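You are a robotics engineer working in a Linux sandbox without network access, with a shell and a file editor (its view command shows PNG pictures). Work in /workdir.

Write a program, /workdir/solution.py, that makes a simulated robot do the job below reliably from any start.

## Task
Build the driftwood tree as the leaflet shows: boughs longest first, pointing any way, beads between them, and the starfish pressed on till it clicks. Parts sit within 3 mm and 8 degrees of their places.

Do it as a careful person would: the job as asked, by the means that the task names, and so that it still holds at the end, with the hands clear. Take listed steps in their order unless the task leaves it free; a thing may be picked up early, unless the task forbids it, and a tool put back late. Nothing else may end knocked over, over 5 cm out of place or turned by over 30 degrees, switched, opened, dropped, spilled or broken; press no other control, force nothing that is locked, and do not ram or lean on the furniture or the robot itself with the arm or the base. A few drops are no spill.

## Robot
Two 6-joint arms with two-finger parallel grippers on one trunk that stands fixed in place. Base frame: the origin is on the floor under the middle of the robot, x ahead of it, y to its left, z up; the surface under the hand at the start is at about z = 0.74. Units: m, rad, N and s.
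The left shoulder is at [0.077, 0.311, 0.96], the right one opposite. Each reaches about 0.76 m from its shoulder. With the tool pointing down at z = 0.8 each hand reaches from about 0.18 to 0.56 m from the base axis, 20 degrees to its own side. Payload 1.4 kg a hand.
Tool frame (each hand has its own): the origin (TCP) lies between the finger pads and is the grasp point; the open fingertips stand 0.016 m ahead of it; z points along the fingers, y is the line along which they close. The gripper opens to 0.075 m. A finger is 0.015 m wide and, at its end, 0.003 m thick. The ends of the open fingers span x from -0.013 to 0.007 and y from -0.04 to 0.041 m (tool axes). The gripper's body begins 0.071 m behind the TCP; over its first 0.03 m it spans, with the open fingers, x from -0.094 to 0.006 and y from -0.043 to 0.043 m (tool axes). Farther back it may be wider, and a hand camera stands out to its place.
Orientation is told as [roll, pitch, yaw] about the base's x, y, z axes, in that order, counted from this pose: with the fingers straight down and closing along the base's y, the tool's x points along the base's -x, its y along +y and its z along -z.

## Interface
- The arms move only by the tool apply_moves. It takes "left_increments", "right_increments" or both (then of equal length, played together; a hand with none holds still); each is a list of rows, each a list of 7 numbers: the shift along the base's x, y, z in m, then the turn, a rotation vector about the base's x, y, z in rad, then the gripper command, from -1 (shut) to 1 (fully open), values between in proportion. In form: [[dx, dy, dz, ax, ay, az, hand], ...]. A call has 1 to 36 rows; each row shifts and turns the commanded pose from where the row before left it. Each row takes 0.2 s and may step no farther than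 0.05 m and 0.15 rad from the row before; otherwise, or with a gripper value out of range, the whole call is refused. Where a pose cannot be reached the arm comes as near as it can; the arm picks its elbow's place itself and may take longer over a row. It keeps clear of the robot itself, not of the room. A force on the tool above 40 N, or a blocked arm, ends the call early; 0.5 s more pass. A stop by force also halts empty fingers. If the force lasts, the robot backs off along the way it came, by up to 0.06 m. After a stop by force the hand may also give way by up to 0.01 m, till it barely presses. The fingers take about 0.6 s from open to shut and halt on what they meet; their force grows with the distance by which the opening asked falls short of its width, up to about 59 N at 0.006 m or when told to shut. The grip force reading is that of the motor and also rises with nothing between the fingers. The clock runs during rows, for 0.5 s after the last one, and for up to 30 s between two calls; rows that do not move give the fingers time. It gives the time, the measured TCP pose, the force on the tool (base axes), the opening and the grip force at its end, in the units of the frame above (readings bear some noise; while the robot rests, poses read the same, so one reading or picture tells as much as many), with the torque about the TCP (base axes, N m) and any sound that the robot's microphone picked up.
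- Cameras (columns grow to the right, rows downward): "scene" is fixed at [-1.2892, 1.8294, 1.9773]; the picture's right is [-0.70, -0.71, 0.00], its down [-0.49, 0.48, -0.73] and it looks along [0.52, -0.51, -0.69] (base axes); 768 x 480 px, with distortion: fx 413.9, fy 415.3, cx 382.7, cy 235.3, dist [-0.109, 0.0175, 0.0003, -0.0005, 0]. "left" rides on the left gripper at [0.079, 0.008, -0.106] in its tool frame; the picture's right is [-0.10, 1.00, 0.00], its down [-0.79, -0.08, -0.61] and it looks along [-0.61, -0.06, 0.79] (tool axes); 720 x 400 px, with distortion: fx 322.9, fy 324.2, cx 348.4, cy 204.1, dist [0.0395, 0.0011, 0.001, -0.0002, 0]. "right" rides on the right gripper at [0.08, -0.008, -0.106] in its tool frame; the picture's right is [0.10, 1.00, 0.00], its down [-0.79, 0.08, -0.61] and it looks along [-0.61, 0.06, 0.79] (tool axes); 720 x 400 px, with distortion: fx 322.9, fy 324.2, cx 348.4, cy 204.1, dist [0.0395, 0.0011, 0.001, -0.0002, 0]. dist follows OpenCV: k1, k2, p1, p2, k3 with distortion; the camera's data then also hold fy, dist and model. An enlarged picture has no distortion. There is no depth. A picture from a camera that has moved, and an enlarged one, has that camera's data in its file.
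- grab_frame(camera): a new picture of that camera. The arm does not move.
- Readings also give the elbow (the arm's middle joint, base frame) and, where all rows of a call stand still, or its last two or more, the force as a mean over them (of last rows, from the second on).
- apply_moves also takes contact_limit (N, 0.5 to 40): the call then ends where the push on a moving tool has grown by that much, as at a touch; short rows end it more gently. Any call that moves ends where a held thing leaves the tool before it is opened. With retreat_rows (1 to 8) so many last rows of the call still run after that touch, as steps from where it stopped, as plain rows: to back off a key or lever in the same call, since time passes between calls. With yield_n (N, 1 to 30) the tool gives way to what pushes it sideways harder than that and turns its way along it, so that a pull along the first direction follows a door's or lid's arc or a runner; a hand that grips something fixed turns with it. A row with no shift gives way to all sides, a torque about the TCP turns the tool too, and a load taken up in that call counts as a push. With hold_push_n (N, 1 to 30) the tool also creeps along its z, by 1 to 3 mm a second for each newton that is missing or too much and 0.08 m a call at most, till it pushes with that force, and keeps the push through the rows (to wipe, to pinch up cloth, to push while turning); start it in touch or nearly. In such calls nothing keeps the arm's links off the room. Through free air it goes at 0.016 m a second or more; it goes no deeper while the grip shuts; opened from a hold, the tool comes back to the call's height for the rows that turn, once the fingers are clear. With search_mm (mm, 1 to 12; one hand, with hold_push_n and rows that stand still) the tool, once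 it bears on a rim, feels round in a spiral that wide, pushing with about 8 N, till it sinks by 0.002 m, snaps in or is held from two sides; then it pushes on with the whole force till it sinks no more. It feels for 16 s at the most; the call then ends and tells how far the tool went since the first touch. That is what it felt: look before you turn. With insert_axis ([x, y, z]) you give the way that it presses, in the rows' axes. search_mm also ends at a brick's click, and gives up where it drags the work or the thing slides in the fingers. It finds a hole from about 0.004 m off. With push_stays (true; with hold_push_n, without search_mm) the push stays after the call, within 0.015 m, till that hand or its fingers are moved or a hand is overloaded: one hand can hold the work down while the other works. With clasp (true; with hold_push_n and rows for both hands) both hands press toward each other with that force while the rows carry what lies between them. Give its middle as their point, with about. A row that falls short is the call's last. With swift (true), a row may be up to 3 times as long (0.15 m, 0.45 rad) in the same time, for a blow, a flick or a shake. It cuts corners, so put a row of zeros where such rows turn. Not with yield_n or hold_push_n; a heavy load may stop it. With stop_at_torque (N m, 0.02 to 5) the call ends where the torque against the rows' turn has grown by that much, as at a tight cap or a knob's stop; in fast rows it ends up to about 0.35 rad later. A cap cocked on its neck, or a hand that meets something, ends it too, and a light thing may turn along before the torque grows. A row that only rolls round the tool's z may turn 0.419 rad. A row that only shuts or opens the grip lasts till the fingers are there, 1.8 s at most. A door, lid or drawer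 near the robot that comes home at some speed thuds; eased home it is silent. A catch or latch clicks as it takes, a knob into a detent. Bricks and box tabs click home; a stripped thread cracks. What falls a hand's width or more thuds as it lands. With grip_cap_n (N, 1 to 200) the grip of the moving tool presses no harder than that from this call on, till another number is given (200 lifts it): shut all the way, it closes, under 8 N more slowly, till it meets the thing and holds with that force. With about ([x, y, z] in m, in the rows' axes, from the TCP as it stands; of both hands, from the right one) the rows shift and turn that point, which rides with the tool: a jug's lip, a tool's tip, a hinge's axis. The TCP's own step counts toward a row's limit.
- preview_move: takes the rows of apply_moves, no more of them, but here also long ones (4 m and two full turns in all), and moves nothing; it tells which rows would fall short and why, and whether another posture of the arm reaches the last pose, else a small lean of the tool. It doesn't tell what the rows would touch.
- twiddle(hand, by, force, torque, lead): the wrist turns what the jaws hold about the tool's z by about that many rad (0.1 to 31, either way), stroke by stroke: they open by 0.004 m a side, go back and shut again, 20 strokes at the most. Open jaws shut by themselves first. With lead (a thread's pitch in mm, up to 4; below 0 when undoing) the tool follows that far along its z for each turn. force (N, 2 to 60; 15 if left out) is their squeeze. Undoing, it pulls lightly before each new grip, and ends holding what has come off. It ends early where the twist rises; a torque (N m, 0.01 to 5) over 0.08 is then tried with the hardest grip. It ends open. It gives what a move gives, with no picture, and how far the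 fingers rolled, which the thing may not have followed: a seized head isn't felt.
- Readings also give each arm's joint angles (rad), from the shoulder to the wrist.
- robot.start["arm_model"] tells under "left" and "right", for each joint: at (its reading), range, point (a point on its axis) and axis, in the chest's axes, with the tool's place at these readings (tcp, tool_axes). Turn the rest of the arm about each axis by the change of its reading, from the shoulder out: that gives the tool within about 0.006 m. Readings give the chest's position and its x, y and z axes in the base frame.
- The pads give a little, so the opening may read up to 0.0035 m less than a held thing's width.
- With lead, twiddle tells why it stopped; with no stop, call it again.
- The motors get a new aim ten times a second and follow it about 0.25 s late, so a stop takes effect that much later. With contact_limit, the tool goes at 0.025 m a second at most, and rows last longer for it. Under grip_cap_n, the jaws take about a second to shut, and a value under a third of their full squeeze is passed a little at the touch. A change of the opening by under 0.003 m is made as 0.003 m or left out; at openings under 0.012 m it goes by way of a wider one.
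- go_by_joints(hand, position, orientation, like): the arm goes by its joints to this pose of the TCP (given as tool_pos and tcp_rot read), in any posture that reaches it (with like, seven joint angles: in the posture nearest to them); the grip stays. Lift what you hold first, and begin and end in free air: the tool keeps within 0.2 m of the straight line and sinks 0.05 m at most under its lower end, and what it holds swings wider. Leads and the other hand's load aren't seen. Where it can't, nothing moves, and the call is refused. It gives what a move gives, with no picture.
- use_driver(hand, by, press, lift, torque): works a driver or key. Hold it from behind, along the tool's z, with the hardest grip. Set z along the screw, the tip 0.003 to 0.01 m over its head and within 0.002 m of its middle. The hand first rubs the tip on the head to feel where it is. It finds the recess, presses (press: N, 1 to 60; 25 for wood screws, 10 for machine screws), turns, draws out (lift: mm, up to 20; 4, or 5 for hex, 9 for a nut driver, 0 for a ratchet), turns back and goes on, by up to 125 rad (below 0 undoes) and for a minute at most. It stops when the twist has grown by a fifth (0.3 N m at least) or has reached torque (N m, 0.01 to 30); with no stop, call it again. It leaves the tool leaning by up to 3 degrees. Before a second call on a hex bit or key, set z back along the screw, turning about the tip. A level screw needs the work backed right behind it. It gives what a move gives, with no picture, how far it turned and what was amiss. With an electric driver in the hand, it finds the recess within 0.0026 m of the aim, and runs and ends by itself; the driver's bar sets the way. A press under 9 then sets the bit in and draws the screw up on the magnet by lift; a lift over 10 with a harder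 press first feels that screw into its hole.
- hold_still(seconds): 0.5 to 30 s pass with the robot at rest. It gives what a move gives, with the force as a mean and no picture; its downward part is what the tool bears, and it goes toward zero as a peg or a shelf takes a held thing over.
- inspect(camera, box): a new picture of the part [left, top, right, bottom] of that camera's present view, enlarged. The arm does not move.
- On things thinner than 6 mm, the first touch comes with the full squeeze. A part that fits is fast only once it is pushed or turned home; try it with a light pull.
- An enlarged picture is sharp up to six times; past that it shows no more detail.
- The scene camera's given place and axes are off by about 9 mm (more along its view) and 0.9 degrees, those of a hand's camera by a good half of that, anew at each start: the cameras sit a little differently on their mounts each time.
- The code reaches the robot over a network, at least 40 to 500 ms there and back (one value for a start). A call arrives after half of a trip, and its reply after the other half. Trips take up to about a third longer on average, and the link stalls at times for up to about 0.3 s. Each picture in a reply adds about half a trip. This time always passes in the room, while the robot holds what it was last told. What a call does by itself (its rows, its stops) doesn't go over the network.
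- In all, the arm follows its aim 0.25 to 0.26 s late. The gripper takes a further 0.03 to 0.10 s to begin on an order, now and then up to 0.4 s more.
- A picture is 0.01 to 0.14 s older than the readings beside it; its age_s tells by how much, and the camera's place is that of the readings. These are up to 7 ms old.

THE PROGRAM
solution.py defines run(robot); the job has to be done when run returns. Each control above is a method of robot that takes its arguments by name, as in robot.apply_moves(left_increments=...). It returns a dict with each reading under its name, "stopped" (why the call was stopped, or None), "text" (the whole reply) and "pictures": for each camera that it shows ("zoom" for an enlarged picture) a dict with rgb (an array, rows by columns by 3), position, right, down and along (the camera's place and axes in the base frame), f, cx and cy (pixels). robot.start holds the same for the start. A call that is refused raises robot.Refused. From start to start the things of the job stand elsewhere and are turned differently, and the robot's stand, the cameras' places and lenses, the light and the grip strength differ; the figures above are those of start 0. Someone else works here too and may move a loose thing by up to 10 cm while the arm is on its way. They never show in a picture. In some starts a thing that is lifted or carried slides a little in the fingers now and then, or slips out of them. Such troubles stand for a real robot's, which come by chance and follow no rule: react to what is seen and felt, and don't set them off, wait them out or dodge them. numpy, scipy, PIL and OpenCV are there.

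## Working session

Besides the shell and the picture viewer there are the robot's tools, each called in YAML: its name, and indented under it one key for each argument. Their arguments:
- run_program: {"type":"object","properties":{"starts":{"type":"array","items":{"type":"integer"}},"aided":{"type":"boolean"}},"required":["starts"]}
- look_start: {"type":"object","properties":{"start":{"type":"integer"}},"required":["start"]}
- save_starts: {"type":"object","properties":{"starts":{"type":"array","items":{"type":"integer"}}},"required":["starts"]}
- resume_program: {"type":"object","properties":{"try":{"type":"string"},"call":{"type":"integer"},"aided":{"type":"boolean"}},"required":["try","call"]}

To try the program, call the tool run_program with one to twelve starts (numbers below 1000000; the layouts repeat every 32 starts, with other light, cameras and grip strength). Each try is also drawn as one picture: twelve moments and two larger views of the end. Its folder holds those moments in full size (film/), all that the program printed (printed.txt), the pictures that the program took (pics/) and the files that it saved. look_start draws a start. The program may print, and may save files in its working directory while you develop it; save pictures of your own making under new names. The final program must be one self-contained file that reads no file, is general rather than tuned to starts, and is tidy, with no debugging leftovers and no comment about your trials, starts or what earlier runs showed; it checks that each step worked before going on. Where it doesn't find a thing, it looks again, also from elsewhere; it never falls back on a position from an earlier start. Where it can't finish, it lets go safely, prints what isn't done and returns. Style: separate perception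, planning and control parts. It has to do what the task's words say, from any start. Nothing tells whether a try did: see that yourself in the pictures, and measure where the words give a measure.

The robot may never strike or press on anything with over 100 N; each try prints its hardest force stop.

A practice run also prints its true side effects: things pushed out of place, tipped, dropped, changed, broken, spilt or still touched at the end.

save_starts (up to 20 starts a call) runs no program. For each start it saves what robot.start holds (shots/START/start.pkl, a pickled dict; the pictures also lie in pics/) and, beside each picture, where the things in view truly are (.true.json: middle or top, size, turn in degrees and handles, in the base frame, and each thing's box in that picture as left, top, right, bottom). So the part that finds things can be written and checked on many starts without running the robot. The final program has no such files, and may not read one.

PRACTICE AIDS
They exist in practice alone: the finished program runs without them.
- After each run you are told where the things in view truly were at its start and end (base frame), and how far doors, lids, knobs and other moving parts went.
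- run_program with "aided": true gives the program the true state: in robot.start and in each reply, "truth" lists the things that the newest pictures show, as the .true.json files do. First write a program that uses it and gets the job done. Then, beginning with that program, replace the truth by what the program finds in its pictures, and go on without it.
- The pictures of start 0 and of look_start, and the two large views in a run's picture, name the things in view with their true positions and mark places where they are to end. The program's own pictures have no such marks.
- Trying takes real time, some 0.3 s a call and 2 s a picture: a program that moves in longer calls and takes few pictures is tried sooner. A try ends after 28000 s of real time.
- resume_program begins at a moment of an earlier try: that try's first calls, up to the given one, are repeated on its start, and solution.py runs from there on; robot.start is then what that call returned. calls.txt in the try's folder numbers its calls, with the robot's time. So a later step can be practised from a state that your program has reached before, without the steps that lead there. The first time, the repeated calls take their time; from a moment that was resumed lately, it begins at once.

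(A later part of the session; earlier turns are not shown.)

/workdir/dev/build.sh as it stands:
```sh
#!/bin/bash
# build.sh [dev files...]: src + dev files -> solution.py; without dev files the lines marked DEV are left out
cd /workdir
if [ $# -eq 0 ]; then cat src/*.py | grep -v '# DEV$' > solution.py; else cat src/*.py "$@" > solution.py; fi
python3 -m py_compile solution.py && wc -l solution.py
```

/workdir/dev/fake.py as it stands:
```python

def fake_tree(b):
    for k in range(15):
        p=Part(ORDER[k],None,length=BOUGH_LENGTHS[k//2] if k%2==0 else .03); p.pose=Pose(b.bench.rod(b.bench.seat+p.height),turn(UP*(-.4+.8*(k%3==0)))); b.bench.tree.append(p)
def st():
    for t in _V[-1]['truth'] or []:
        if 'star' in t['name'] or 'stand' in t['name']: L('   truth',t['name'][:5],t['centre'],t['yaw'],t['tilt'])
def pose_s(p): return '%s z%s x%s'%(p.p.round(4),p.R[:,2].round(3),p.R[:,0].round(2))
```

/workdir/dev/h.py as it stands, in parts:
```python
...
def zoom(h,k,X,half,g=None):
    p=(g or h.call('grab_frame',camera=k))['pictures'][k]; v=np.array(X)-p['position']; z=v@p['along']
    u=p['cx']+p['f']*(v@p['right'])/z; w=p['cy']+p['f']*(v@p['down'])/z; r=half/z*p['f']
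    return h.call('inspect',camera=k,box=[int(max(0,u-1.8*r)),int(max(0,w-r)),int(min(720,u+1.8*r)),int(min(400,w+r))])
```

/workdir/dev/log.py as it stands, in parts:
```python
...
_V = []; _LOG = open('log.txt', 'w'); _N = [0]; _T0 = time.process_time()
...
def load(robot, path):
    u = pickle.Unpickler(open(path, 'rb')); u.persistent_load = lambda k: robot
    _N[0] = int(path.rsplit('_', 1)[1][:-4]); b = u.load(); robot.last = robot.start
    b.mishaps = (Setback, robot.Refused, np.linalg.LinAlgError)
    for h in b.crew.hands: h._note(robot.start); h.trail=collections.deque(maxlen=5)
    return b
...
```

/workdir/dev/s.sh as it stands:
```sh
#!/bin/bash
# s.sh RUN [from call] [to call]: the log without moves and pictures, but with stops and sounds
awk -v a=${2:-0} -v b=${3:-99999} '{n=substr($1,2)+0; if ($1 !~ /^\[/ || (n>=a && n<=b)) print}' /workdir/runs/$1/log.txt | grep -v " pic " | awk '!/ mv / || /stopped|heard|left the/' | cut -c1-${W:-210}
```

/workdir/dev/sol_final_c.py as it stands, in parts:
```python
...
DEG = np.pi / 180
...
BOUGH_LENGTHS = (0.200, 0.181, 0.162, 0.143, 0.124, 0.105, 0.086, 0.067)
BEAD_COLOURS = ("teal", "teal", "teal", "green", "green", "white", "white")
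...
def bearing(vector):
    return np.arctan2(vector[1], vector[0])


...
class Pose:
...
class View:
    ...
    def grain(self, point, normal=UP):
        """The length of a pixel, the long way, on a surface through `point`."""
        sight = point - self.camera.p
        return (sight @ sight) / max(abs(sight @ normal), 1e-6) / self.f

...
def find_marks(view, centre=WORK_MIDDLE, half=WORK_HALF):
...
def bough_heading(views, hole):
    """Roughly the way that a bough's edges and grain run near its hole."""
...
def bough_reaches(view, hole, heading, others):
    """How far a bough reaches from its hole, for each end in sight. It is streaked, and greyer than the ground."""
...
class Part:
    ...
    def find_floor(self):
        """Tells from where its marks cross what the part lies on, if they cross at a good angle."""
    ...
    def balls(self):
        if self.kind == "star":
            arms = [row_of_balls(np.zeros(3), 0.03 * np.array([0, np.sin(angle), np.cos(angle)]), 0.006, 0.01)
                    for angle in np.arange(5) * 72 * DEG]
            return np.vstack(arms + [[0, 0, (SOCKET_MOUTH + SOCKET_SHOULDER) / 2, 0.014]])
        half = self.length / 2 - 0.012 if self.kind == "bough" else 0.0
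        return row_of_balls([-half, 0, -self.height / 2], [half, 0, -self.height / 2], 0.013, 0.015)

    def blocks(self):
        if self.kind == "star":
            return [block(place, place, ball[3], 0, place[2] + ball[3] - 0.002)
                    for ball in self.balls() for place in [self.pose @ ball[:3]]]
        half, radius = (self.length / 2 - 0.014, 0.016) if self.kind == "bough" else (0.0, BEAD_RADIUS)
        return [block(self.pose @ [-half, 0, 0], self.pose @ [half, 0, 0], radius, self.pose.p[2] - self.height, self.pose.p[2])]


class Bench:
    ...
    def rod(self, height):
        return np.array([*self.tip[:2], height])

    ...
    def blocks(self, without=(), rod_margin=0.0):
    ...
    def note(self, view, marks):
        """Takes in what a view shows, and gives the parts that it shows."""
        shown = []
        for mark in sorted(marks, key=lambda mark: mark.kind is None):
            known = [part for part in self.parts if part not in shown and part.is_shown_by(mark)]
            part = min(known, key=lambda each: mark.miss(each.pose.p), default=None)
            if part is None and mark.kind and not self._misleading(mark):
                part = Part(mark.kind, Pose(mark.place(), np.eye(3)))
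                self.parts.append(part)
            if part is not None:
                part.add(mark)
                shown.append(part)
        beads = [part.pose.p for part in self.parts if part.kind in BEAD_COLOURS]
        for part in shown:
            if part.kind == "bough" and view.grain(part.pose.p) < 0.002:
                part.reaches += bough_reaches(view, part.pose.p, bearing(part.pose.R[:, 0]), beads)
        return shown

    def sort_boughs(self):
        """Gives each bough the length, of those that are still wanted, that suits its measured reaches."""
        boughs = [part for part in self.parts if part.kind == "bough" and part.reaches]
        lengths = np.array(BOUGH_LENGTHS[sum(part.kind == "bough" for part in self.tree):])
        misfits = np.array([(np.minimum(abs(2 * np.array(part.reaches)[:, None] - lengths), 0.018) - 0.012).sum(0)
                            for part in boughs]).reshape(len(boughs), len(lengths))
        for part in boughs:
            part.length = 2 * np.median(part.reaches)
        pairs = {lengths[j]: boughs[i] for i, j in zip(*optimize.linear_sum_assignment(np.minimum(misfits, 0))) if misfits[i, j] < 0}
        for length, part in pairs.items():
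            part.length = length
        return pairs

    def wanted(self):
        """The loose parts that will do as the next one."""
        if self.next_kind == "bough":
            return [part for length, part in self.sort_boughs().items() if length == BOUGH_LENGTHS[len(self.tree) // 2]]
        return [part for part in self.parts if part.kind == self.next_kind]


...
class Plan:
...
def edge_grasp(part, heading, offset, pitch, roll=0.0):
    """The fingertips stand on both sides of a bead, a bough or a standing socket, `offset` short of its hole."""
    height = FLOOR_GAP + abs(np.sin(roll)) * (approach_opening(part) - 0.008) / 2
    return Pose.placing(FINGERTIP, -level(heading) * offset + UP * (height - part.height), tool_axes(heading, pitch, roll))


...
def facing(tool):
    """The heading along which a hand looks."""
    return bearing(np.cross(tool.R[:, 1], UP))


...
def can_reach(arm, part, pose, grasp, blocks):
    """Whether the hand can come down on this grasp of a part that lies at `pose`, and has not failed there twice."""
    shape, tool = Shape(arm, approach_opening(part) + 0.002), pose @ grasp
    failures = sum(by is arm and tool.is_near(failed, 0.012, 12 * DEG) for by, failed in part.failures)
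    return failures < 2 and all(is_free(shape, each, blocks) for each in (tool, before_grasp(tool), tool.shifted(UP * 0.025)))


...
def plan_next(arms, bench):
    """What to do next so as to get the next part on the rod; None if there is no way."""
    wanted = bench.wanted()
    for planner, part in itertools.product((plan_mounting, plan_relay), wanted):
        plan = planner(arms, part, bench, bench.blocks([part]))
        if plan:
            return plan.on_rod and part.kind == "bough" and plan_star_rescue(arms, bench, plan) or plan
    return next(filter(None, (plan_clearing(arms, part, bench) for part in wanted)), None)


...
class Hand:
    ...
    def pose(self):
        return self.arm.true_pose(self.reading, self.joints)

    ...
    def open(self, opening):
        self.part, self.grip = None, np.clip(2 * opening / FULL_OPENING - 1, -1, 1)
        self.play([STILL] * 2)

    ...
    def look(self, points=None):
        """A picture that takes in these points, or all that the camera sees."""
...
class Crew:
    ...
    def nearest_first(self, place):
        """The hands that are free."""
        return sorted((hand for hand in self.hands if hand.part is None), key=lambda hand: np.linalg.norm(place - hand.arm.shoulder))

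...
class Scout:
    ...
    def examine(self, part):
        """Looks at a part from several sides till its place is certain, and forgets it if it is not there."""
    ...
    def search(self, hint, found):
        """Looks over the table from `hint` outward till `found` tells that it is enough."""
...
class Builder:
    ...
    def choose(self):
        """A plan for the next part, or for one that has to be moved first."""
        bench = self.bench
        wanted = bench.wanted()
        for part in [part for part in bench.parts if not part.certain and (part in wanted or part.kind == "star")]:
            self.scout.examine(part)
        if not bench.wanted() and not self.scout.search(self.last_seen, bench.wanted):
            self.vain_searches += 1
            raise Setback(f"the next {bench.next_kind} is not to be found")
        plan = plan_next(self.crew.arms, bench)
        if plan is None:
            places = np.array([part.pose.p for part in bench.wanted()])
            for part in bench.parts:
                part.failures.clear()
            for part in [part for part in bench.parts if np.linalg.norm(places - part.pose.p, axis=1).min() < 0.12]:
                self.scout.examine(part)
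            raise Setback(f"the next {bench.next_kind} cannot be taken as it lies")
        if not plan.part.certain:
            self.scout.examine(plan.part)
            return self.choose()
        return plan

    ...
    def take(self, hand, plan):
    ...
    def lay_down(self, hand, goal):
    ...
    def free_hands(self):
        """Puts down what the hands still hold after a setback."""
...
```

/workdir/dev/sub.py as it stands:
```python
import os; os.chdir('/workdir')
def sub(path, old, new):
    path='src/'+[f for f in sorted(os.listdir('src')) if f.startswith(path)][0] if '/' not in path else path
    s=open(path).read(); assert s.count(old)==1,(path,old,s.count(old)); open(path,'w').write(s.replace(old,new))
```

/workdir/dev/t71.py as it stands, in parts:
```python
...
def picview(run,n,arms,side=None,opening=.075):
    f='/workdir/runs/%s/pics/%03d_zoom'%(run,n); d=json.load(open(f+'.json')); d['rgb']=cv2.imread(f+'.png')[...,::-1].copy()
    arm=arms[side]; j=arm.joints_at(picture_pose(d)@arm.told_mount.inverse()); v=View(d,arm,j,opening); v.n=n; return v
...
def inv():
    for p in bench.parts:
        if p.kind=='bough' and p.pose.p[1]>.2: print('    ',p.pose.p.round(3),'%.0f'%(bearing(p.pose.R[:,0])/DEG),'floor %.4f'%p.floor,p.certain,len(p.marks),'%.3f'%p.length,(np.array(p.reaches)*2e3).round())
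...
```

```bash
cd /workdir; cat > /tmp/e.py <<'E'
exec(open('/workdir/dev/sub.py').read())
sub('d_','''        beads = [part.pose.p for part in self.parts if part.kind in BEAD_COLOURS]
        for part in shown:
            if part.kind == "bough" and view.grain(part.pose.p) < 0.002:
                part.reaches += bough_reaches(view, part.pose.p, bearing(part.pose.R[:, 0]), beads)
        return shown
''','''        for part in shown:
            if part.kind == "bough" and view.grain(part.pose.p) < 0.002:
                others = [place for other in self.parts if other is not part and (other.certain or other.kind in BEAD_COLOURS)
                          for place in other.pose @ other.balls()[:, :3]]
                part.reaches += bough_reaches(view, part.pose.p, bearing(part.pose.R[:, 0]), others)
        return shown

    @property
    def lengths_left(self):
        return np.array(BOUGH_LENGTHS[sum(part.kind == "bough" for part in self.tree):])
''')
sub('d_','''        boughs = [part for part in self.parts if part.kind == "bough" and part.reaches]
        lengths = np.array(BOUGH_LENGTHS[sum(part.kind == "bough" for part in self.tree):])
''','''        boughs, lengths = [part for part in self.parts if part.kind == "bough" and part.reaches], self.lengths_left
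''')
sub('d_','''    def wanted(self):
''','''    def infer_odd_boughs(self):
        """Boughs that lie too close to others to be measured well must have the lengths that are left over."""
        pairs = self.sort_boughs()
        odd = [part for part in self.parts if part.kind == "bough" and part.certain and part not in pairs.values()]
        lengths = [length for length in self.lengths_left if length not in pairs]
        for part, length in zip(sorted(odd, key=lambda part: -part.length), lengths) if len(odd) == len(lengths) else ():
            part.reaches = [length / 2] * 10

    def wanted(self):
''')
sub('i_','''            self.vain_searches += 1
''','''            self.vain_searches += 1
            bench.infer_odd_boughs()
''')
E
python3 /tmp/e.py
cat > dev/t72.py <<'E'
__name__='x'; exec(open('/workdir/dev/t71.py').read())
for L_ in (.2,.181): 
    p=[q for q in bench.parts if abs(q.length-L_)<.002][0]; bench.parts.remove(p); bench.tree.append(p); p.pose=Pose(bench.rod(.8),p.pose.R)
    q=[q for q in bench.parts if q.kind=='teal' and q.pose.p[1]>.2][0]; bench.parts.remove(q); bench.tree.append(q)
old=[q for q in bench.parts if abs(q.length-.162)<.002][0]
for n,s in [(n,'left') for n in (240,242,252,254,256,259,261,263)]+[(268,'right'),(270,'right')]+[(n,'left') for n in (274,276,278,280,283,285)]+[(289,'right'),(291,'right')]+[(n,'left') for n in (296,306,308,310,324,326,330)]:
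    v=picview('063_start131',n,arms,s,.045)
    if n==240: old.certain=False
    if n==252 and old in bench.parts and len(sys.argv)>1: bench.parts.remove(old)
    if n==274 and old in bench.parts: bench.parts.remove(old)
    for p in bench.note(v,find_marks(v,np.array([.48,.37,0]),(.14,.14))):
        if not p.certain and len(p.marks)>2 and p is not old: p.find_floor()
    print(n,[p.pose.p.round(3) for p in bench.wanted()])
    if n in (242,270,330): inv()
bench.infer_odd_boughs(); print([p.pose.p for p in bench.wanted()])
E
python3 dev/t72.py
```

```text
240 [array([0.474, 0.352, 0.762])]
242 [array([0.474, 0.352, 0.762])]
     [0.474 0.352 0.762] -22 floor 0.7480 False 11 0.162 [159. 156. 159. 160. 162. 161. 166. 159. 159. 155. 173. 155. 159. 153. 159. 159. 161.]
     [0.495 0.282 0.762] -27 floor 0.7480 True 11 0.067 [71. 61. 83. 79. 76. 63. 72. 65. 71. 61. 74. 59. 77. 75.]
     [0.521 0.395 0.762] -22 floor 0.7480 True 10 0.105 [ 97. 107. 101. 110.  97. 112.  99. 105.  97. 105. 101.]
     [0.463 0.381 0.762] -23 floor 0.7480 False 2 0.157 [157.]
252 [array([0.474, 0.352, 0.762])]
254 [array([0.474, 0.352, 0.762])]
256 [array([0.474, 0.352, 0.762])]
259 [array([0.474, 0.352, 0.762])]
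261 [array([0.474, 0.352, 0.762])]
263 [array([0.474, 0.352, 0.762])]
268 [array([0.474, 0.352, 0.762])]
270 [array([0.474, 0.352, 0.762])]
     [0.474 0.352 0.762] -22 floor 0.7480 False 11 0.162 [159. 156. 159. 160. 162. 161. 166. 159. 159. 155. 173. 155. 159. 153. 159. 159. 161.]
     [0.495 0.282 0.762] -28 floor 0.7480 True 12 0.067 [71. 61. 83. 79. 76. 63. 72. 65. 71. 61. 74. 59. 77. 75. 65. 72. 59. 84. 79. 73. 65. 73. 61. 84. 63. 66. 61. 62.]
     [0.521 0.398 0.762] -12 floor 0.7480 True 12 0.105 [ 97. 107. 101. 110.  97. 112.  99. 105.  97. 105. 101.  83.  77.  85.  95. 102.  73.  96. 101.  63.  84.  95.  96.  91.  93.]
     [0.47  0.374 0.754] -4 floor 0.7400 True 10 0.117 [157.  67. 123. 117. 111.]
274 []
276 []
278 []
280 []
283 []
285 []
289 []
291 []
296 []
306 []
308 []
310 []
324 [array([0.468, 0.374, 0.754])]
326 [array([0.468, 0.374, 0.754])]
330 [array([0.468, 0.374, 0.754])]
     [0.495 0.282 0.762] -29 floor 0.7480 True 12 0.067 [71. 61. 83. 79. 76. 63. 72. 65. 71. 61. 74. 59. 77. 75. 65. 72. 59. 84. 79. 73. 65. 73. 61. 84. 63. 66. 61. 62. 67. 70. 61. 83. 70. 69. 70. 76. 63. 78. 63. 75. 61. 72. 65. 73.]
     [0.522 0.398 0.762] -11 floor 0.7480 True 12 0.105 [ 97. 107. 101. 110.  97. 112.  99. 105.  97. 105. 101.  83.  77.  85.  95. 102.  73.  96. 101.  63.  84.  95.  96.  91.  93. 100.  85.  97.  94.  95. 120. 103. 101.  67.  88.  77.  82.  99. 106.
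 108.  93. 112.  95.  99.]
     [0.468 0.374 0.754] 0 floor 0.7400 True 12 0.162 [157.  67. 123. 117. 111. 165. 164.]
[array([0.4681, 0.374 , 0.754 ])]
```

```bash
cd /workdir; cat > /tmp/t.py <<'E'
__name__='x'; exec(open('/workdir/dev/t71.py').read())
F=sorted(glob.glob('/workdir/runs/063_start131/pics/*zoom.json'),key=lambda f:int(os.path.basename(f).split('_')[0]))
for f in F:
    n=int(os.path.basename(f).split('_')[0])
    if n>262: break
    d=json.load(open(f))
    if d['position'][1]<.15 or d['along'][2]>-.2: continue
    try: v=picview('063_start131',n,arms,'left',.045)
    except Exception as e: continue
    o=['%s %s hd%.0f'%(m.kind,m.place()[:2].round(3),bough_heading([v],m.place())/DEG) for m in find_marks(v,np.array([.48,.37,0]),(.1,.1)) if np.hypot(*(m.place()[:2]-[.468,.368]))<.03 and m.kind]
    if o: print(n,'f%d'%v.f,o,'tool',v.tool.p.round(3),'facing %.0f'%(facing(v.tool)/DEG),'z',v.tool.R[:,2].round(2))
E
python3 /tmp/t.py; sed -n 215,245p runs/063_start131/calls.txt | tr '\n' ';'
```

```text
2 f327 ['bough [0.475 0.353] hd-22'] tool [0.244 0.321 1.019] facing 20 z [ 0.03  0.01 -1.  ]
7 f327 ['bough [0.474 0.352] hd-22'] tool [0.272 0.253 1.046] facing -30 z [ 0.14 -0.11 -0.98]
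10 f327 ['bough [0.473 0.352] hd-22'] tool [0.301 0.294 1.044] facing -6 z [ 0.34 -0.04 -0.94]
12 f327 ['bough [0.475 0.352] hd-22'] tool [0.265 0.369 1.028] facing 4 z [ 0.16 -0.01 -0.99]
27 f476 ['bough [0.473 0.35 ] hd-23'] tool [0.395 0.393 0.923] facing -1 z [-0.1  -0.04 -0.99]
30 f456 ['bough [0.474 0.352] hd-22'] tool [0.445 0.449 0.889] facing -27 z [ 0.18 -0.15 -0.97]
32 f337 ['bough [0.474 0.351] hd-23'] tool [0.486 0.394 0.863] facing -2 z [ 0.26 -0.03 -0.97]
35 f421 ['bough [0.475 0.352] hd-22'] tool [0.444 0.341 0.885] facing 26 z [ 0.2   0.13 -0.97]
37 f337 ['bough [0.462 0.381] hd-22'] tool [0.389 0.389 0.831] facing -1 z [ 0.56 -0.02 -0.83]
40 f474 ['bough [0.464 0.379] hd-24'] tool [0.343 0.328 0.887] facing -37 z [ 0.19 -0.21 -0.96]
137 f651 ['bough [0.463 0.381] hd-25'] tool [0.389 0.445 0.837] facing 24 z [ 0.15  0.07 -0.99]
167 f418 ['bough [0.463 0.382] hd-22'] tool [0.492 0.463 0.841] facing -25 z [ 0.17 -0.08 -0.98]
206 f689 ['bough [0.463 0.381] hd-23'] tool [0.427 0.305 0.836] facing 2 z [ 0.17  0.01 -0.98]
240 f472 ['bough [0.463 0.381] hd-25'] tool [0.464 0.377 0.838] facing -22 z [ 0.16 -0.06 -0.99]
242 f1439 ['bough [0.464 0.381] hd-21'] tool [0.389 0.418 0.825] facing -25 z [ 0.4  -0.39 -0.83]
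252 f392 ['bough [0.464 0.372] hd-2'] tool [0.467 0.38  0.841] facing 11 z [ 0.17  0.04 -0.99]
254 f370 ['bough [0.464 0.373] hd-5'] tool [0.44  0.377 0.83 ] facing -19 z [ 0.48 -0.17 -0.86]
256 f463 ['bough [0.464 0.372] hd-0'] tool [0.448 0.354 0.835] facing 40 z [ 0.41  0.34 -0.85]
259 f450 ['bough [0.464 0.373] hd-3'] tool [0.476 0.347 0.837] facing -22 z [ 0.16 -0.06 -0.99]
261 f358 ['bough [0.465 0.374] hd-2'] tool [0.477 0.346 0.838] facing 7 z [ 0.17  0.01 -0.98]
215 587.3 s apply_moves;216 587.4 s inspect;217 588.6 s apply_moves;218 592.9 s apply_moves;219 593.0 s inspect;220 596.3 s apply_moves;221 596.4 s inspect;222 600.0 s apply_moves;223 600.1 s inspect;224 604.3 s apply_moves;225 612.4 s apply_moves;226 614.1 s apply_moves;227 614.2 s inspect;228 616.6 s apply_moves;229 616.6 s inspect;230 624.8 s apply_moves;231 626.8 s apply_moves;232 630.8 s apply_moves;233 630.9 s inspect;234 633.8 s apply_moves;235 633.9 s inspect;236 637.4 s apply_moves;237 637.5 s inspect;238 641.7 s apply_moves;239 641.8 s inspect;240 647.2 s apply_moves;241 647.3 s inspect;242 654.1 s apply_moves;243 654.2 s inspect;244 658.9 s apply_moves;245 667.1 s apply_moves;
```

```bash
cd /workdir; cat > /tmp/e.py <<'E'
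exec(open('/workdir/dev/sub.py').read())
sub('d_','''    def infer_odd_boughs(self):
        """Boughs that lie too close to others to be measured well must have the lengths that are left over."""
        pairs = self.sort_boughs()
        odd = [part for part in self.parts if part.kind == "bough" and part.certain and part not in pairs.values()]
''','''    def doubled_boughs(self):
        """A bough that has been moved may be known in both its places. Gives the spare ones, and those that are about as long."""
        pairs = self.sort_boughs()
        spare = [part.length for part in self.boughs if part not in pairs.values() and len(self.boughs) > len(self.lengths_left)]
        return [part for part in self.boughs if any(abs(part.length - length) < 0.012 for length in spare)]

    def infer_odd_boughs(self):
        """Boughs that lie too close to others to be measured well must have the lengths that are left over."""
        pairs = self.sort_boughs()
        odd = [part for part in self.boughs if part.certain and part not in pairs.values()]
''')
sub('d_','''    @property
    def lengths_left(self):
''','''    @property
    def boughs(self):
        return [part for part in self.parts if part.kind == "bough"]

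    @property
    def lengths_left(self):
''')
sub('d_','''[part for part in self.parts if part.kind == "bough" and part.reaches], self.lengths_left''','''[part for part in self.boughs if part.reaches], self.lengths_left''')
sub('i_','''        wanted = bench.wanted()
        for part in [part for part in bench.parts if not part.certain and (part in wanted or part.kind == "star")]:
''','''        wanted, doubled = bench.wanted(), bench.doubled_boughs()
        for part in [part for part in bench.parts if part in doubled or not part.certain and (part in wanted or part.kind == "star")]:
''')
E
python3 /tmp/e.py
for r in runs/04[589]_* runs/053_* runs/061_* runs/064_*; do echo -n "$(grep -c '^\[[0-9]*\]    bough' $r/log.txt) "; done; echo
cat > dev/e31.py <<'E'

def dev_run(robot):
    b = load(robot, '/workdir/runs/064_start131/state_67.pkl'); bench = b.bench
    for length, offset, pitch, roll in ((.162,.064,32,12),(.162,.064,32,-12),(.162,.064,18,12),(.162,.064,32,0),(.143,.0595,32,12),(.143,.0595,32,-12),(.105,0,18,-12),(.067,.0215,32,12),(.181,.064,0,-12),(.2,.064,32,12)):
        part = bench.sort_boughs()[length]
        if not part.certain: b.scout.examine(part)
        hand = b.crew.nearest_first(part.pose.p)[0]; grasp = edge_grasp(part, 0, offset, pitch * DEG, roll * DEG)
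        ok = can_reach(hand.arm, part, part.pose, grasp, bench.blocks([part]))
        def T(): return [(t['centre'], t['yaw'], t['tilt']) for t in _V[-1]['truth'] if 'bough' in t['name'] and np.hypot(*(t['centre'] - part.pose.p)[:2]) < .03]
        if not ok: print(length, offset, pitch, roll, 'no reach'); continue
        try:
            b.take(hand, Plan(part, hand.arm, grasp, part.pose, False)); before = T(); hand.look(); w = hand.opening; up = T()
            b.lay_down(hand, part.pose); hand.look(); print(length, offset, pitch, roll, 'w', w, before, up, T())
        except Setback as e:
            print(length, offset, pitch, roll, e); b.free_hands(); hand.look(); print(T())
E
dev/build.sh dev/fake.py dev/e31.py dev/log.py
```

```text
8 8 8 8 8 8 8 8 8 8 8 8 8 8 8 8 8 8 8 8 8 8 8 8 8 8 8 8 8 8 8 8 8 8 8 8 8 
2451 solution.py
```

resume_program:
  try: "064_start131"
  call: 67
  aided: true

```text
start 131: the program ran to its end; ended at 425 s after 144 calls; force stops 0; side effects: none; picture: runs/065_start131/film.png
truly, at the start (base frame, m): driftwood bough middle [0.498, -0.188, 0.755], turned 3.0 degrees; teal glass bead middle [0.432, 0.313, 0.754], turned -111.0 degrees; driftwood bough middle [0.499, 0.474, 0.755], turned -23.0 degrees; teal glass bead middle [0.423, -0.131, 0.754], turned -89.0 degrees; driftwood bough middle [0.483, 0.356, 0.755], turned -20.0 degrees; teal glass bead middle [0.394, 0.452, 0.754], turned -111.0 degrees; driftwood bough middle [0.533, -0.072, 0.755], turned 3.0 degrees; green glass bead middle [0.412, -0.073, 0.754], turned -89.0 degrees; driftwood bough middle [0.543, -0.129, 0.755], turned -1.0 degrees; green glass bead middle [0.37, 0.399, 0.754], turned -111.0 degrees; driftwood bough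 middle [0.529, 0.4, 0.755], turned -20.0 degrees; white glass bead middle [0.445, 0.432, 0.754], turned -111.0 degrees; driftwood bough middle [0.558, -0.013, 0.755], turned 3.0 degrees; white glass bead middle [0.371, 0.336, 0.754], turned -111.0 degrees; driftwood bough middle [0.504, 0.285, 0.755], turned -23.0 degrees; starfish topper middle [0.357, 0.01, 0.748], turned -165.0 degrees
truly, at the end (base frame, m): driftwood bough middle [0.497, -0.184, 0.755], turned 4.0 degrees; teal glass bead middle [0.432, 0.313, 0.754], turned -111.0 degrees; driftwood bough middle [0.486, 0.471, 0.755], turned -19.0 degrees; teal glass bead middle [0.423, -0.131, 0.754], turned -89.0 degrees; driftwood bough middle [0.547, 0.333, 0.755], turned -50.0 degrees; teal glass bead middle [0.394, 0.451, 0.754], turned -111.0 degrees; driftwood bough middle [0.535, -0.071, 0.755], turned -4.0 degrees; green glass bead middle [0.412, -0.073, 0.754], turned -89.0 degrees; driftwood bough middle [0.543, -0.129, 0.755], turned -1.0 degrees; green glass bead middle [0.37, 0.399, 0.754], turned -111.0 degrees; driftwood bough middle [0.516, 0.427, 0.755], turned -19.0 degrees; white glass bead middle [0.446, 0.432, 0.754], turned -111.0 degrees; driftwood bough middle [0.558, -0.013, 0.755], turned 3.0 degrees; white glass bead middle [0.371, 0.336, 0.754], turned -111.0 degrees; driftwood bough middle [0.507, 0.285, 0.755], turned -29.0 degrees; starfish topper middle [0.357, 0.01, 0.748], turned -165.0 degrees
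0.162 0.064 32 12 the fingers have no good grip on the bough
[]
0.162 0.064 32 -12 no reach
0.162 0.064 18 12 no reach
0.162 0.064 32 0 no reach
0.143 0.0595 32 12 w 0.0194 [([0.533, -0.072, 0.755], 3.0, 0)] [([0.527, -0.074, 0.805], 0.0, 1)] [([0.534, -0.07, 0.755], 0.0, 0)]
0.143 0.0595 32 -12 w 0.0194 [([0.534, -0.07, 0.755], 0.0, 0)] [([0.527, -0.073, 0.801], -4.0, 2)] [([0.535, -0.071, 0.755], -4.0, 0)]
0.105 0 18 -12 no reach
0.067 0.0215 32 12 w 0.0223 [([0.504, 0.285, 0.755], -23.0, 0)] [([0.5, 0.285, 0.808], -29.0, 1)] [([0.507, 0.285, 0.755], -29.0, 0)]
0.181 0.064 0 -12 the bough has slipped out of the left hand
[([0.486, 0.471, 0.755], -19.0, 0)]
0.2 0.064 32 12 w 0.0217 [([0.498, -0.187, 0.755], 3.0, 0)] [([0.492, -0.189, 0.805], 4.0, 2)] [([0.497, -0.184, 0.755], 4.0, 0)]
```

```bash
cd /workdir; grep -v "^ " runs/065_start131/log.txt | cut -c1-260 | head -24; grep -n "mv l" runs/065_start131/log.txt | cut -c1-260 | tail -14
```

```text
[68]  mv l 2 _send/open/take/dev_run d [0. 0. 0.] p [0.2913, 0.3897, 1.0354] F [-0.1, -0.6, 0.0] w 0.0441 0.0
[69]  mv l 18 _send/_travel/reach d [ 193.9  -37.4 -195.3] p [0.4848, 0.353, 0.8421] F [-1.0, 0.4, -1.2] w 0.0441 0.1
[70]  pic 0 l look_at/look_down_on/look_before_taking
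[71]  mv l 12 _send/_travel/reach d [-79.2  36.   -2.4] p [0.4053, 0.387, 0.8365] F [1.0, 0.5, -1.1] w 0.0441 0.1
[72]  pic 1 l take/dev_run/run
[73]  mv l 11 _send/arrive d [ 14.4  -3.3 -34.8] p [0.4197, 0.3838, 0.8029] F [-0.6, 0.3, 0.4] w 0.0441 0.0
[74]  mv l 9 _send/arrive d [ -0.5  -0.5 -23.6] p [0.4198, 0.3841, 0.781] F [0.3, -0.4, 0.0] w 0.0441 0.1
[75]  mv l 4 _send/arrive d [-0.6 -0.8 -1.7] p [0.4206, 0.384, 0.7805] F [0.5, 0.2, 1.5] w 0.0441 0.1
[76]  mv l 4 _send/arrive d [-1.5 -0.7 -0.2] p [0.4205, 0.3833, 0.7805] F [-0.3, 0.3, 0.1] w 0.0441 0.0
[77]  mv l 2 _send/close_on/take/dev_run d [0. 0. 0.] p [0.4194, 0.3848, 0.7789] F [0.7, -0.6, 0.5] w 0.0 41.6
[78]  mv l 2 _send/open/take/dev_run d [0. 0. 0.] p [0.4214, 0.3871, 0.7806] F [-0.2, -1.0, 0.1] w 0.0438 0.0
[79]  mv l 14 _send/free_hands d [-0.2  0.1 60.4] p [0.4155, 0.3825, 0.8348] F [-0.2, 0.3, -0.5] w 0.0438 0.1
[80]  pic 2 l dev_run/run/<module>
[81]  mv l 15 _send/_travel/reach d [ 72.2 -28.6   5.4] p [0.4884, 0.3549, 0.8446] F [-1.6, -0.5, 0.0] w 0.0438 0.0
[82]  pic 3 l look_at/look_down_on/_place_hole
[83]  mv l 14 _send/_travel/reach d [-30.8  11.3  -3.3] p [0.4583, 0.3651, 0.8384] F [0.1, 0.6, -0.6] w 0.0438 0.0
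[84]  pic 4 l look_at/look_down_on/_place_hole
[85]  mv l 17 _send/_travel/reach d [-180.4   27.4  197.6] p [0.2794, 0.3919, 1.0362] F [-0.6, 0.7, -1.3] w 0.0438 0.2
[86]  mv r 36 _send/_travel/reach d [  92.8  593.8 -133.4] p [0.3685, 0.2203, 0.899] F [-0.2, 0.2, -0.3] w 0.0751 0.2
[87]  mv r 6 _send/_travel/reach d [10.2 17.6 -8.6] p [0.377, 0.2389, 0.8905] F [-1.5, -0.7, 0.4] w 0.0751 0.1
[88]  pic 5 r look_at/look_down_on/_place_hole
[89]  mv r 8 _send/_travel/reach d [ 12.8  16.5 -26.5] p [0.3897, 0.2538, 0.8643] F [-0.3, 0.4, -0.6] w 0.0751 0.0
[90]  pic 6 r look_at/look_down_on/_place_hole
[91]  mv l 5 _send/_travel/reach d [-1.6  0.2 -0.6] p [0.2781, 0.3929, 1.0362] F [0.6, -0.5, 0.1] w 0.0438 0.0
104:[171]  mv l 4 _send/arrive d [-1.  -0.5 -1.3] p [0.4443, 0.5064, 0.7674] F [1.1, 0.8, 1.5] w 0.0441 0.0
105:[172]  mv l 3 _send/arrive d [-1.2 -0.4 -0.1] p [0.4437, 0.5062, 0.7674] F [1.1, -0.3, 0.8] w 0.0441 0.0
106:[173]  mv l 2 _send/close_on/take/dev_run d [0. 0. 0.] p [0.443, 0.5062, 0.7676] F [-0.1, 0.0, 1.4] w 0.0209 59.0
107:[174]  mv l 14 _send/take d [-0.4 -0.1 60.2] p [0.4393, 0.5033, 0.8185] F [0.7, -0.1, -0.2] w 0.0209 59.3
109:[176]  mv l 7 _send/_travel/reach d [2.8 1.2 9.3] p [0.443, 0.5058, 0.8306] F [0.4, 0.5, -1.6] w 0.0 45.1 stopped in row 4 (left hand): the held thing left the tool; the commanded pose is now the measured one
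110:[177]  mv l 2 _send/open/let_go/free_hands d [0. 0. 0.] p [0.4427, 0.5058, 0.8301] F [0.6, -0.5, 0.6] w 0.0438 0.1
111:[178]  mv l 13 _send/withdraw d [ 3.   9.7 49.2] p [0.4542, 0.5181, 0.8795] F [-1.0, -0.5, 0.0] w 0.0438 0.0
112:[179]  mv l 15 _send/_travel/reach d [ 28.2 -46.5  -1.9] p [0.4728, 0.4699, 0.8757] F [-0.5, -0.5, -0.4] w 0.0438 0.1
114:[181]  mv l 9 _send/_travel/reach d [ 19.8   5.5 -35.3] p [0.4936, 0.4751, 0.8442] F [0.5, -0.1, -0.3] w 0.0438 0.2
116:[183]  mv l 14 _send/_travel/reach d [-33.8   4.6  -2.9] p [0.4606, 0.4791, 0.8381] F [0.1, -0.2, 0.1] w 0.0438 0.1
118:[185]  mv l 17 _send/_travel/reach d [ 15.2 -24.2   4.1] p [0.475, 0.4553, 0.8444] F [0.0, 0.5, 0.0] w 0.0438 0.1
120:[187]  mv l 15 _send/_travel/reach d [ 46.2 -25.8  -3.7] p [0.5216, 0.43, 0.8426] F [-1.4, -0.3, 0.4] w 0.0438 0.1
122:[189]  mv l 14 _send/_travel/reach d [-30.7   5.9  -1.2] p [0.4907, 0.4343, 0.8361] F [0.4, 0.5, 0.0] w 0.0438 0.0
124:[191]  mv l 17 _send/_travel/reach d [ 13.2 -24.6   6.2] p [0.5039, 0.4102, 0.8455] F [0.2, 0.4, 0.0] w 0.0438 0.2
```

```bash
cd /workdir; ls runs/061_start63/*.pkl; sed -i "s#064_start131/state_67#061_start63/state_66#; s#in ((.162,.064,32,12),.*)):#in ((.162,.064,32,12),(.162,.064,32,12),(.162,.064,32,-12),(.181,.064,0,-12),(.181,.064,0,12),(.181,.064,18,-12),(.2,.064,0,0),(.2,.064,18,12),(.124,.05,0,12),(.105,.04,32,12)):#" dev/e31.py; dev/build.sh dev/fake.py dev/e31.py dev/log.py
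```

```text
runs/061_start63/log.pkl
runs/061_start63/state_66.pkl
2451 solution.py
```

resume_program:
  try: "061_start63"
  call: 66
  aided: true

```text
start 63: the program ran to its end; ended at 516 s after 196 calls; force stops 0; side effects: none; picture: runs/066_start63/film.png
truly, at the start (base frame, m): driftwood bough middle [0.473, -0.137, 0.755], turned -1.0 degrees; teal glass bead middle [0.428, 0.366, 0.754], turned -96.0 degrees; driftwood bough middle [0.451, 0.538, 0.755], turned -8.0 degrees; teal glass bead middle [0.401, -0.076, 0.754], turned -93.0 degrees; driftwood bough middle [0.466, 0.421, 0.755], turned -5.0 degrees; teal glass bead middle [0.355, 0.49, 0.754], turned -96.0 degrees; driftwood bough middle [0.515, -0.024, 0.755], turned -1.0 degrees; green glass bead middle [0.394, -0.018, 0.754], turned -93.0 degrees; driftwood bough middle [0.521, -0.082, 0.755], turned -5.0 degrees; green glass bead middle [0.345, 0.433, 0.754], turned -96.0 degrees; driftwood bough middle [0.499, 0.475, 0.755], turned -5.0 degrees; white glass bead middle [0.41, 0.485, 0.754], turned -96.0 degrees; driftwood bough middle [0.544, 0.033, 0.755], turned -1.0 degrees; white glass bead middle [0.363, 0.373, 0.754], turned -96.0 degrees; driftwood bough middle [0.504, 0.358, 0.755], turned -8.0 degrees; starfish topper middle [0.467, 0.064, 0.756], turned 108.0 degrees
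truly, at the end (base frame, m): driftwood bough middle [0.474, -0.135, 0.755], turned -2.0 degrees; teal glass bead middle [0.428, 0.366, 0.754], turned -96.0 degrees; driftwood bough middle [0.453, 0.543, 0.755], turned -9.0 degrees; teal glass bead middle [0.402, -0.076, 0.754], turned -93.0 degrees; driftwood bough middle [0.447, 0.399, 0.755], turned -6.0 degrees; teal glass bead middle [0.355, 0.491, 0.754], turned -96.0 degrees; driftwood bough middle [0.515, -0.024, 0.755], turned -1.0 degrees; green glass bead middle [0.394, -0.018, 0.754], turned -93.0 degrees; driftwood bough middle [0.521, -0.081, 0.755], turned -8.0 degrees; green glass bead middle [0.345, 0.433, 0.754], turned -96.0 degrees; driftwood bough middle [0.501, 0.478, 0.755], turned -9.0 degrees; white glass bead middle [0.41, 0.485, 0.754], turned -96.0 degrees; driftwood bough middle [0.544, 0.033, 0.755], turned -1.0 degrees; white glass bead middle [0.363, 0.373, 0.754], turned -96.0 degrees; driftwood bough middle [0.504, 0.358, 0.755], turned -8.0 degrees; starfish topper middle [0.468, 0.063, 0.756], turned 108.0 degrees
0.162 0.064 32 12 the left hand was stopped on its way
[]
0.162 0.064 32 12 the bough is not where it was
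[]
0.162 0.064 32 -12 w 0.0226 [([0.473, -0.137, 0.755], -1.0, 0)] [([0.466, -0.14, 0.805], -2.0, 2)] [([0.474, -0.138, 0.755], -2.0, 0)]
0.181 0.064 0 -12 w 0.0209 [([0.451, 0.538, 0.755], -8.0, 0)] [([0.448, 0.539, 0.805], -8.0, 12)] [([0.45, 0.54, 0.755], -6.0, 0)]
0.181 0.064 0 12 w 0.0209 [([0.45, 0.54, 0.755], -6.0, 0)] [([0.446, 0.537, 0.803], -8.0, 6)] [([0.451, 0.543, 0.755], -8.0, 0)]
0.181 0.064 18 -12 w 0.0206 [([0.451, 0.543, 0.755], -8.0, 0)] [([0.448, 0.542, 0.804], -9.0, 9)] [([0.452, 0.543, 0.755], -9.0, 0)]
0.2 0.064 0 0 w 0.0229 [([0.474, -0.138, 0.755], -2.0, 0)] [([0.469, -0.14, 0.806], -2.0, 1)] [([0.475, -0.137, 0.755], -2.0, 0)]
0.2 0.064 18 12 w 0.0221 [([0.475, -0.137, 0.755], -2.0, 0)] [([0.468, -0.139, 0.803], -2.0, 2)] [([0.474, -0.135, 0.755], -2.0, 0)]
0.124 0.05 0 12 w 0.0214 [([0.522, -0.082, 0.755], -5.0, 0)] [([0.513, -0.084, 0.801], -8.0, 2)] [([0.521, -0.081, 0.755], -8.0, 0)]
0.105 0.04 32 12 w 0.0199 [([0.499, 0.476, 0.755], -5.0, 0)] [([0.493, 0.473, 0.804], -10.0, 2)] [([0.501, 0.478, 0.755], -9.0, 0)]
```

```bash
cd /workdir; grep -v "^ " runs/066_start63/log.txt | cut -c1-250 | head -48; grep "^\[66\]    bough" runs/061_start63/log.txt
```

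```text
[67]  mv l 2 _send/open/take/dev_run d [0. 0. 0.] p [0.2736, 0.3879, 1.0298] F [-0.6, 0.2, 1.2] w 0.044 0.0
[68]  mv l 17 _send/_travel/reach d [ 182.7   24.4 -193.9] p [0.4544, 0.4111, 0.8373] F [-0.2, 0.3, 0.9] w 0.044 0.2
[69]  pic 0 l look_at/look_down_on/look_before_taking
[70]  mv l 12 _send/_travel/reach d [-70.3  16.1  -8. ] p [0.3832, 0.4268, 0.8274] F [0.2, 0.2, -0.8] w 0.044 0.1
[71]  pic 1 l take/dev_run/run
[72]  mv l 11 _send/arrive d [ 15.9  -0.2 -36.2] p [0.3995, 0.427, 0.7931] F [-0.5, -0.2, 0.2] w 0.044 0.0
[73]  mv l 9 _send/arrive d [ -0.6  -0.5 -24. ] p [0.4088, 0.4305, 0.7848] F [-0.4, -0.1, 0.9] w 0.044 0.1 stopped in row 8 (left hand): the force on the tool changed by as much as was asked; the commanded pose now lies on the row's line, as far alon
[74]  mv l 14 _send/free_hands d [-0.  -0.1 60.1] p [0.4069, 0.4286, 0.8419] F [-0.6, 0.3, -0.3] w 0.044 0.0
[75]  pic 2 l dev_run/run/<module>
[76]  mv l 14 _send/_travel/reach d [ 53.5 -19.4  -6.4] p [0.461, 0.4099, 0.8381] F [-1.3, 0.9, 0.8] w 0.044 0.0
[77]  pic 3 l look_at/look_down_on/_place_hole
[78]  mv l 14 _send/_travel/reach d [-32.3  10.9 -11.5] p [0.4279, 0.4204, 0.8247] F [-0.2, -0.2, -0.5] w 0.044 0.0
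[79]  pic 4 l look_at/look_down_on/_place_hole
[80]  mv r 36 _send/_travel/reach d [ 110.5  626.4 -152.1] p [0.3714, 0.248, 0.8722] F [-1.0, -3.7, 0.4] w 0.075 0.1
[81]  mv r 7 _send/_travel/reach d [ -9.2  41.1 -15.4] p [0.3611, 0.2896, 0.8557] F [0.1, 0.8, 0.7] w 0.075 0.0
[82]  pic 5 r look_at/look_down_on/_place_hole
[83]  mv r 8 _send/_travel/reach d [ 13.3 -10.4  -0. ] p [0.3714, 0.2771, 0.8504] F [1.0, 1.8, 0.4] w 0.075 0.1
[84]  pic 6 r look_at/look_down_on/_place_hole
[85]  mv l 2 _send/open/take/dev_run d [0. 0. 0.] p [0.4279, 0.4206, 0.8248] F [-0.1, 0.1, 0.2] w 0.044 0.1
[86]  mv l 12 _send/_travel/reach d [28.2 -8.4 11.1] p [0.4556, 0.4119, 0.8398] F [-1.8, 0.3, 0.5] w 0.044 0.1
[87]  pic 7 l look_at/look_down_on/look_before_taking
[88]  pic 8 l dev_run/run/<module>
[89]  mv r 2 _send/open/take/dev_run d [0. 0. 0.] p [0.3717, 0.2771, 0.8518] F [-0.1, 0.3, -0.4] w 0.044 0.1
[90]  mv r 29 _send/_travel/reach d [ 101.2 -416.9  -12.8] p [0.4744, -0.1379, 0.8434] F [0.3, 0.9, -0.4] w 0.044 0.0
[91]  pic 9 r look_at/look_down_on/look_before_taking
[92]  mv r 12 _send/_travel/reach d [-76.8  -0.8 -19.1] p [0.397, -0.1396, 0.8216] F [0.5, 0.4, -0.1] w 0.044 0.1
[93]  pic 10 r take/dev_run/run
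[94]  mv r 11 _send/arrive d [ 15.    1.8 -34.5] p [0.4125, -0.137, 0.7894] F [0.2, -0.7, -0.1] w 0.044 0.1
[95]  mv r 9 _send/arrive d [ -0.6  -0.6 -25.4] p [0.4136, -0.137, 0.7661] F [-0.2, -0.4, 1.4] w 0.044 0.1
[96]  mv r 4 _send/arrive d [-1.7 -0.6 -2.1] p [0.4138, -0.137, 0.7658] F [-1.1, -0.1, 5.0] w 0.0439 0.1
[97]  mv r 4 _send/arrive d [-1.9 -0.6 -1.8] p [0.4139, -0.1371, 0.7658] F [-1.9, -0.2, 3.7] w 0.0439 0.0
[98]  mv r 2 _send/close_on/take/dev_run d [0. 0. 0.] p [0.4134, -0.1368, 0.7635] F [-1.3, -0.7, 2.4] w 0.0226 56.2
[99]  mv r 14 _send/take d [ 0.3 -0.7 59.6] p [0.4065, -0.1404, 0.8155] F [0.6, 0.3, -1.4] w 0.0226 55.9
[100]  pic 11 r dev_run/run/<module>
[101]  mv r 8 _send/_travel/reach d [6.9 0.7 8.9] p [0.4135, -0.1393, 0.8252] F [-0.3, -0.2, -0.8] w 0.0226 56.8
[102]  mv r 12 _send/arrive d [ -0.1  -0.2 -46.3] p [0.4152, -0.1388, 0.7833] F [-0.5, 0.0, 0.5] w 0.0226 55.9
[103]  mv r 9 _send/set_down d [ -1.9  -0.5 -21.3] p [0.4136, -0.1397, 0.7633] F [0.0, 0.3, 0.0] w 0.0226 55.9
[104]  mv r 2 _send/open/lay_down/dev_run d [0. 0. 0.] p [0.4147, -0.1444, 0.7662] F [-0.8, 0.3, 2.9] w 0.0443 0.0
[105]  mv r 14 _send/lay_down d [-14.6  -0.2  59.8] p [0.4002, -0.1416, 0.8193] F [0.4, -0.1, -0.2] w 0.0445 0.1
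[106]  pic 12 r dev_run/run/<module>
[107]  mv l 2 _send/open/take/dev_run d [0. 0. 0.] p [0.4562, 0.4118, 0.8396] F [0.4, -0.3, 0.3] w 0.044 0.1
[108]  mv l 13 _send/_travel/reach d [-16.4 119.9  -3. ] p [0.4412, 0.5328, 0.837] F [-0.4, 0.3, 0.2] w 0.044 0.1
[109]  pic 13 l look_at/look_down_on/look_before_taking
[110]  mv l 10 _send/_travel/reach d [-64.8  23.   -9.2] p [0.3763, 0.5557, 0.8279] F [-0.1, 0.3, -0.3] w 0.044 0.0
[111]  pic 14 l take/dev_run/run
[112]  mv l 11 _send/arrive d [ 14.6  -2.7 -37.6] p [0.3891, 0.5547, 0.7898] F [0.4, -0.3, 0.6] w 0.044 0.0
[113]  mv l 4 _send/arrive d [ 2.1 -1.3 -0. ] p [0.3911, 0.5528, 0.7897] F [-0.1, -0.2, 0.2] w 0.044 0.0
[114]  mv l 9 _send/arrive d [  0.2   0.8 -21.7] p [0.3926, 0.5529, 0.7703] F [0.2, -0.1, 2.1] w 0.044 0.1
[66]    bough [0.5093 0.3577 0.762 ] -12 floor 0.7480 10 0.067 [59. 85. 65. 72. 63. 72. 65. 73. 59. 74. 59. 75.]
[66]    bough [ 0.4804 -0.1384  0.762 ] -2 floor 0.7480 8 0.155 [155.]
[66]    bough [ 0.5285 -0.0824  0.762 ] -6 floor 0.7480 9 0.124 [ 75. 133. 131. 117. 130. 125. 135. 123. 132.]
[66]    bough [0.5513 0.0327 0.762 ] -4 floor 0.7480 7 0.086 [ 83.  97.  85.  87. 225.  96.  77.  97.]
[66]    bough [ 0.5224 -0.0245  0.762 ] -1 floor 0.7480 10 0.143 [143. 157. 150. 145. 149. 143. 153. 143. 150.]
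[66]    bough [0.4558 0.5373 0.762 ] -10 floor 0.7480 7 0.181 [182. 175. 175. 169. 184.]
[66]    bough [0.4707 0.4195 0.762 ] -6 floor 0.7480 11 0.162 [157. 161. 159. 161. 161. 165. 161. 163. 159. 153. 174. 159. 153. 153. 153. 157. 159.]
[66]    bough [0.5044 0.474  0.762 ] -6 floor 0.7480 11 0.105 [ 97.  97. 109.  99. 100.  97. 103.]
```

```bash
cd /workdir; cat > /tmp/t.py <<'E'
import glob,re,numpy as np
LS=(0.200, 0.181, 0.162, 0.143, 0.124, 0.105, 0.086, 0.067)
for r in sorted(glob.glob('/workdir/runs/04[589]_*')+glob.glob('/workdir/runs/05[35]_*')+glob.glob('/workdir/runs/06[14]_*')):
    t=open(r+'/log.txt').read(); o=[]
    for m in re.finditer(r'^\[\d+\]    bough .*? (\d\.\d{3}) \[([^\]]*)\]$',t,re.M):
        l=float(m[1]); x=np.array(m[2].split(),float)/1e3
        mis=np.array([(np.minimum(abs(x-k),.018)-.012).sum() for k in LS]); own=mis[LS.index(l)] if l in LS else 0
        rival=min(v for k,v in zip(LS,mis) if k!=l)
        o.append((l,len(x),own*1e3,rival*1e3))
    o.sort(reverse=True); first=re.search(r'^\[(\d+)\] plan',t,re.M)
    print(r[-12:],first and first[1],' '.join('%d:%d/%.0f%s'%(l*1e3,n,own,'(r%.0f)'%rv if rv<0 else '') for l,n,own,rv in o if own>-20 or rv<0))
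E
python3 /tmp/t.py; dev/s.sh 061_start63 66 100 | cut -c1-150 | tail -8; grep " pic " runs/061_start63/log.txt | sed -n 33,45p
```

```text
/045_start34 66 
/045_start41 96 30:0/0
/045_start42 66 200:1/-6
/045_start43 64 
/045_start75 64 
/045_start78 64 
/045_start80 66 
/045_start83 66 
048_start107 70 
048_start112 72 
/048_start65 72 
/048_start66 72 
/048_start69 72 
/048_start72 72 
/048_start76 72 181:2/-17
/048_start77 72 
049_start100 72 
049_start103 72 
049_start110 70 181:3/-19
/049_start34 72 
/049_start76 72 181:2/-15
/049_start97 72 
053_start101 72 
053_start102 72 181:3/-18
053_start104 72 86:6/-20(r-6)
053_start105 72 
053_start106 72 200:1/-4(r-1)
053_start108 72 
053_start110 70 
/053_start96 72 
/053_start98 72 
/053_start99 71 181:2/-18
/055_start20 72 
/055_start23 72 105:2/-16
/061_start26 72 200:1/-6
/061_start31 71 
/061_start58 72 200:4/-14
/061_start63 100 155:1/0(r-5)
064_start131 73 
[66]    white [0.415  0.4834 0.76  ] 0 floor 0.7480 6 0.030 []
[66]    bough [0.4558 0.5373 0.762 ] -10 floor 0.7480 7 0.181 [182. 175. 175. 169. 184.]
[66]    bough [0.4707 0.4195 0.762 ] -6 floor 0.7480 11 0.162 [157. 161. 159. 161. 161. 165. 161. 163. 159. 153. 174. 159. 153. 153. 153. 157. 159.]
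[66]    bough [0.5044 0.474  0.762 ] -6 floor 0.7480 11 0.105 [ 97.  97. 109.  99. 100.  97. 103.]
[66] saved 66
[72]   hint 0.43 [0.4784 0.0666 0.754 ] False fit 0.59 [0.4755 0.0655 0.7558] [ 0.93  0.25 -0.25]
[72]   hint 0.25 [0.4484 0.0666 0.781 ] True fit 0.47 [0.4522 0.064  0.7844] [0. 0. 1.]
[100] plan 0 bough 0.200 [ 0.4802 -0.1384  0.762 ] left True [-0.0478  0.      0.0042]
[68]  pic 32 l look_at/look_down_on/_place_star
[70]  pic 33 l look_at/look_down_on/_place_star
[72]  pic 34 l look_at/look_down_on/_place_star
[74]  pic 35 l look_at/search/choose
[76]  pic 36 l look_at/search/choose
[78]  pic 37 l look_at/search/choose
[80]  pic 38 l look_at/search/choose
[83]  pic 39 r look_at/search/choose
[85]  pic 40 r look_at/search/choose
[87]  pic 41 r look_at/search/choose
[89]  pic 42 l look_at/search/choose
[91]  pic 43 r look_at/search/choose
[93]  pic 44 r look_at/search/choose
```

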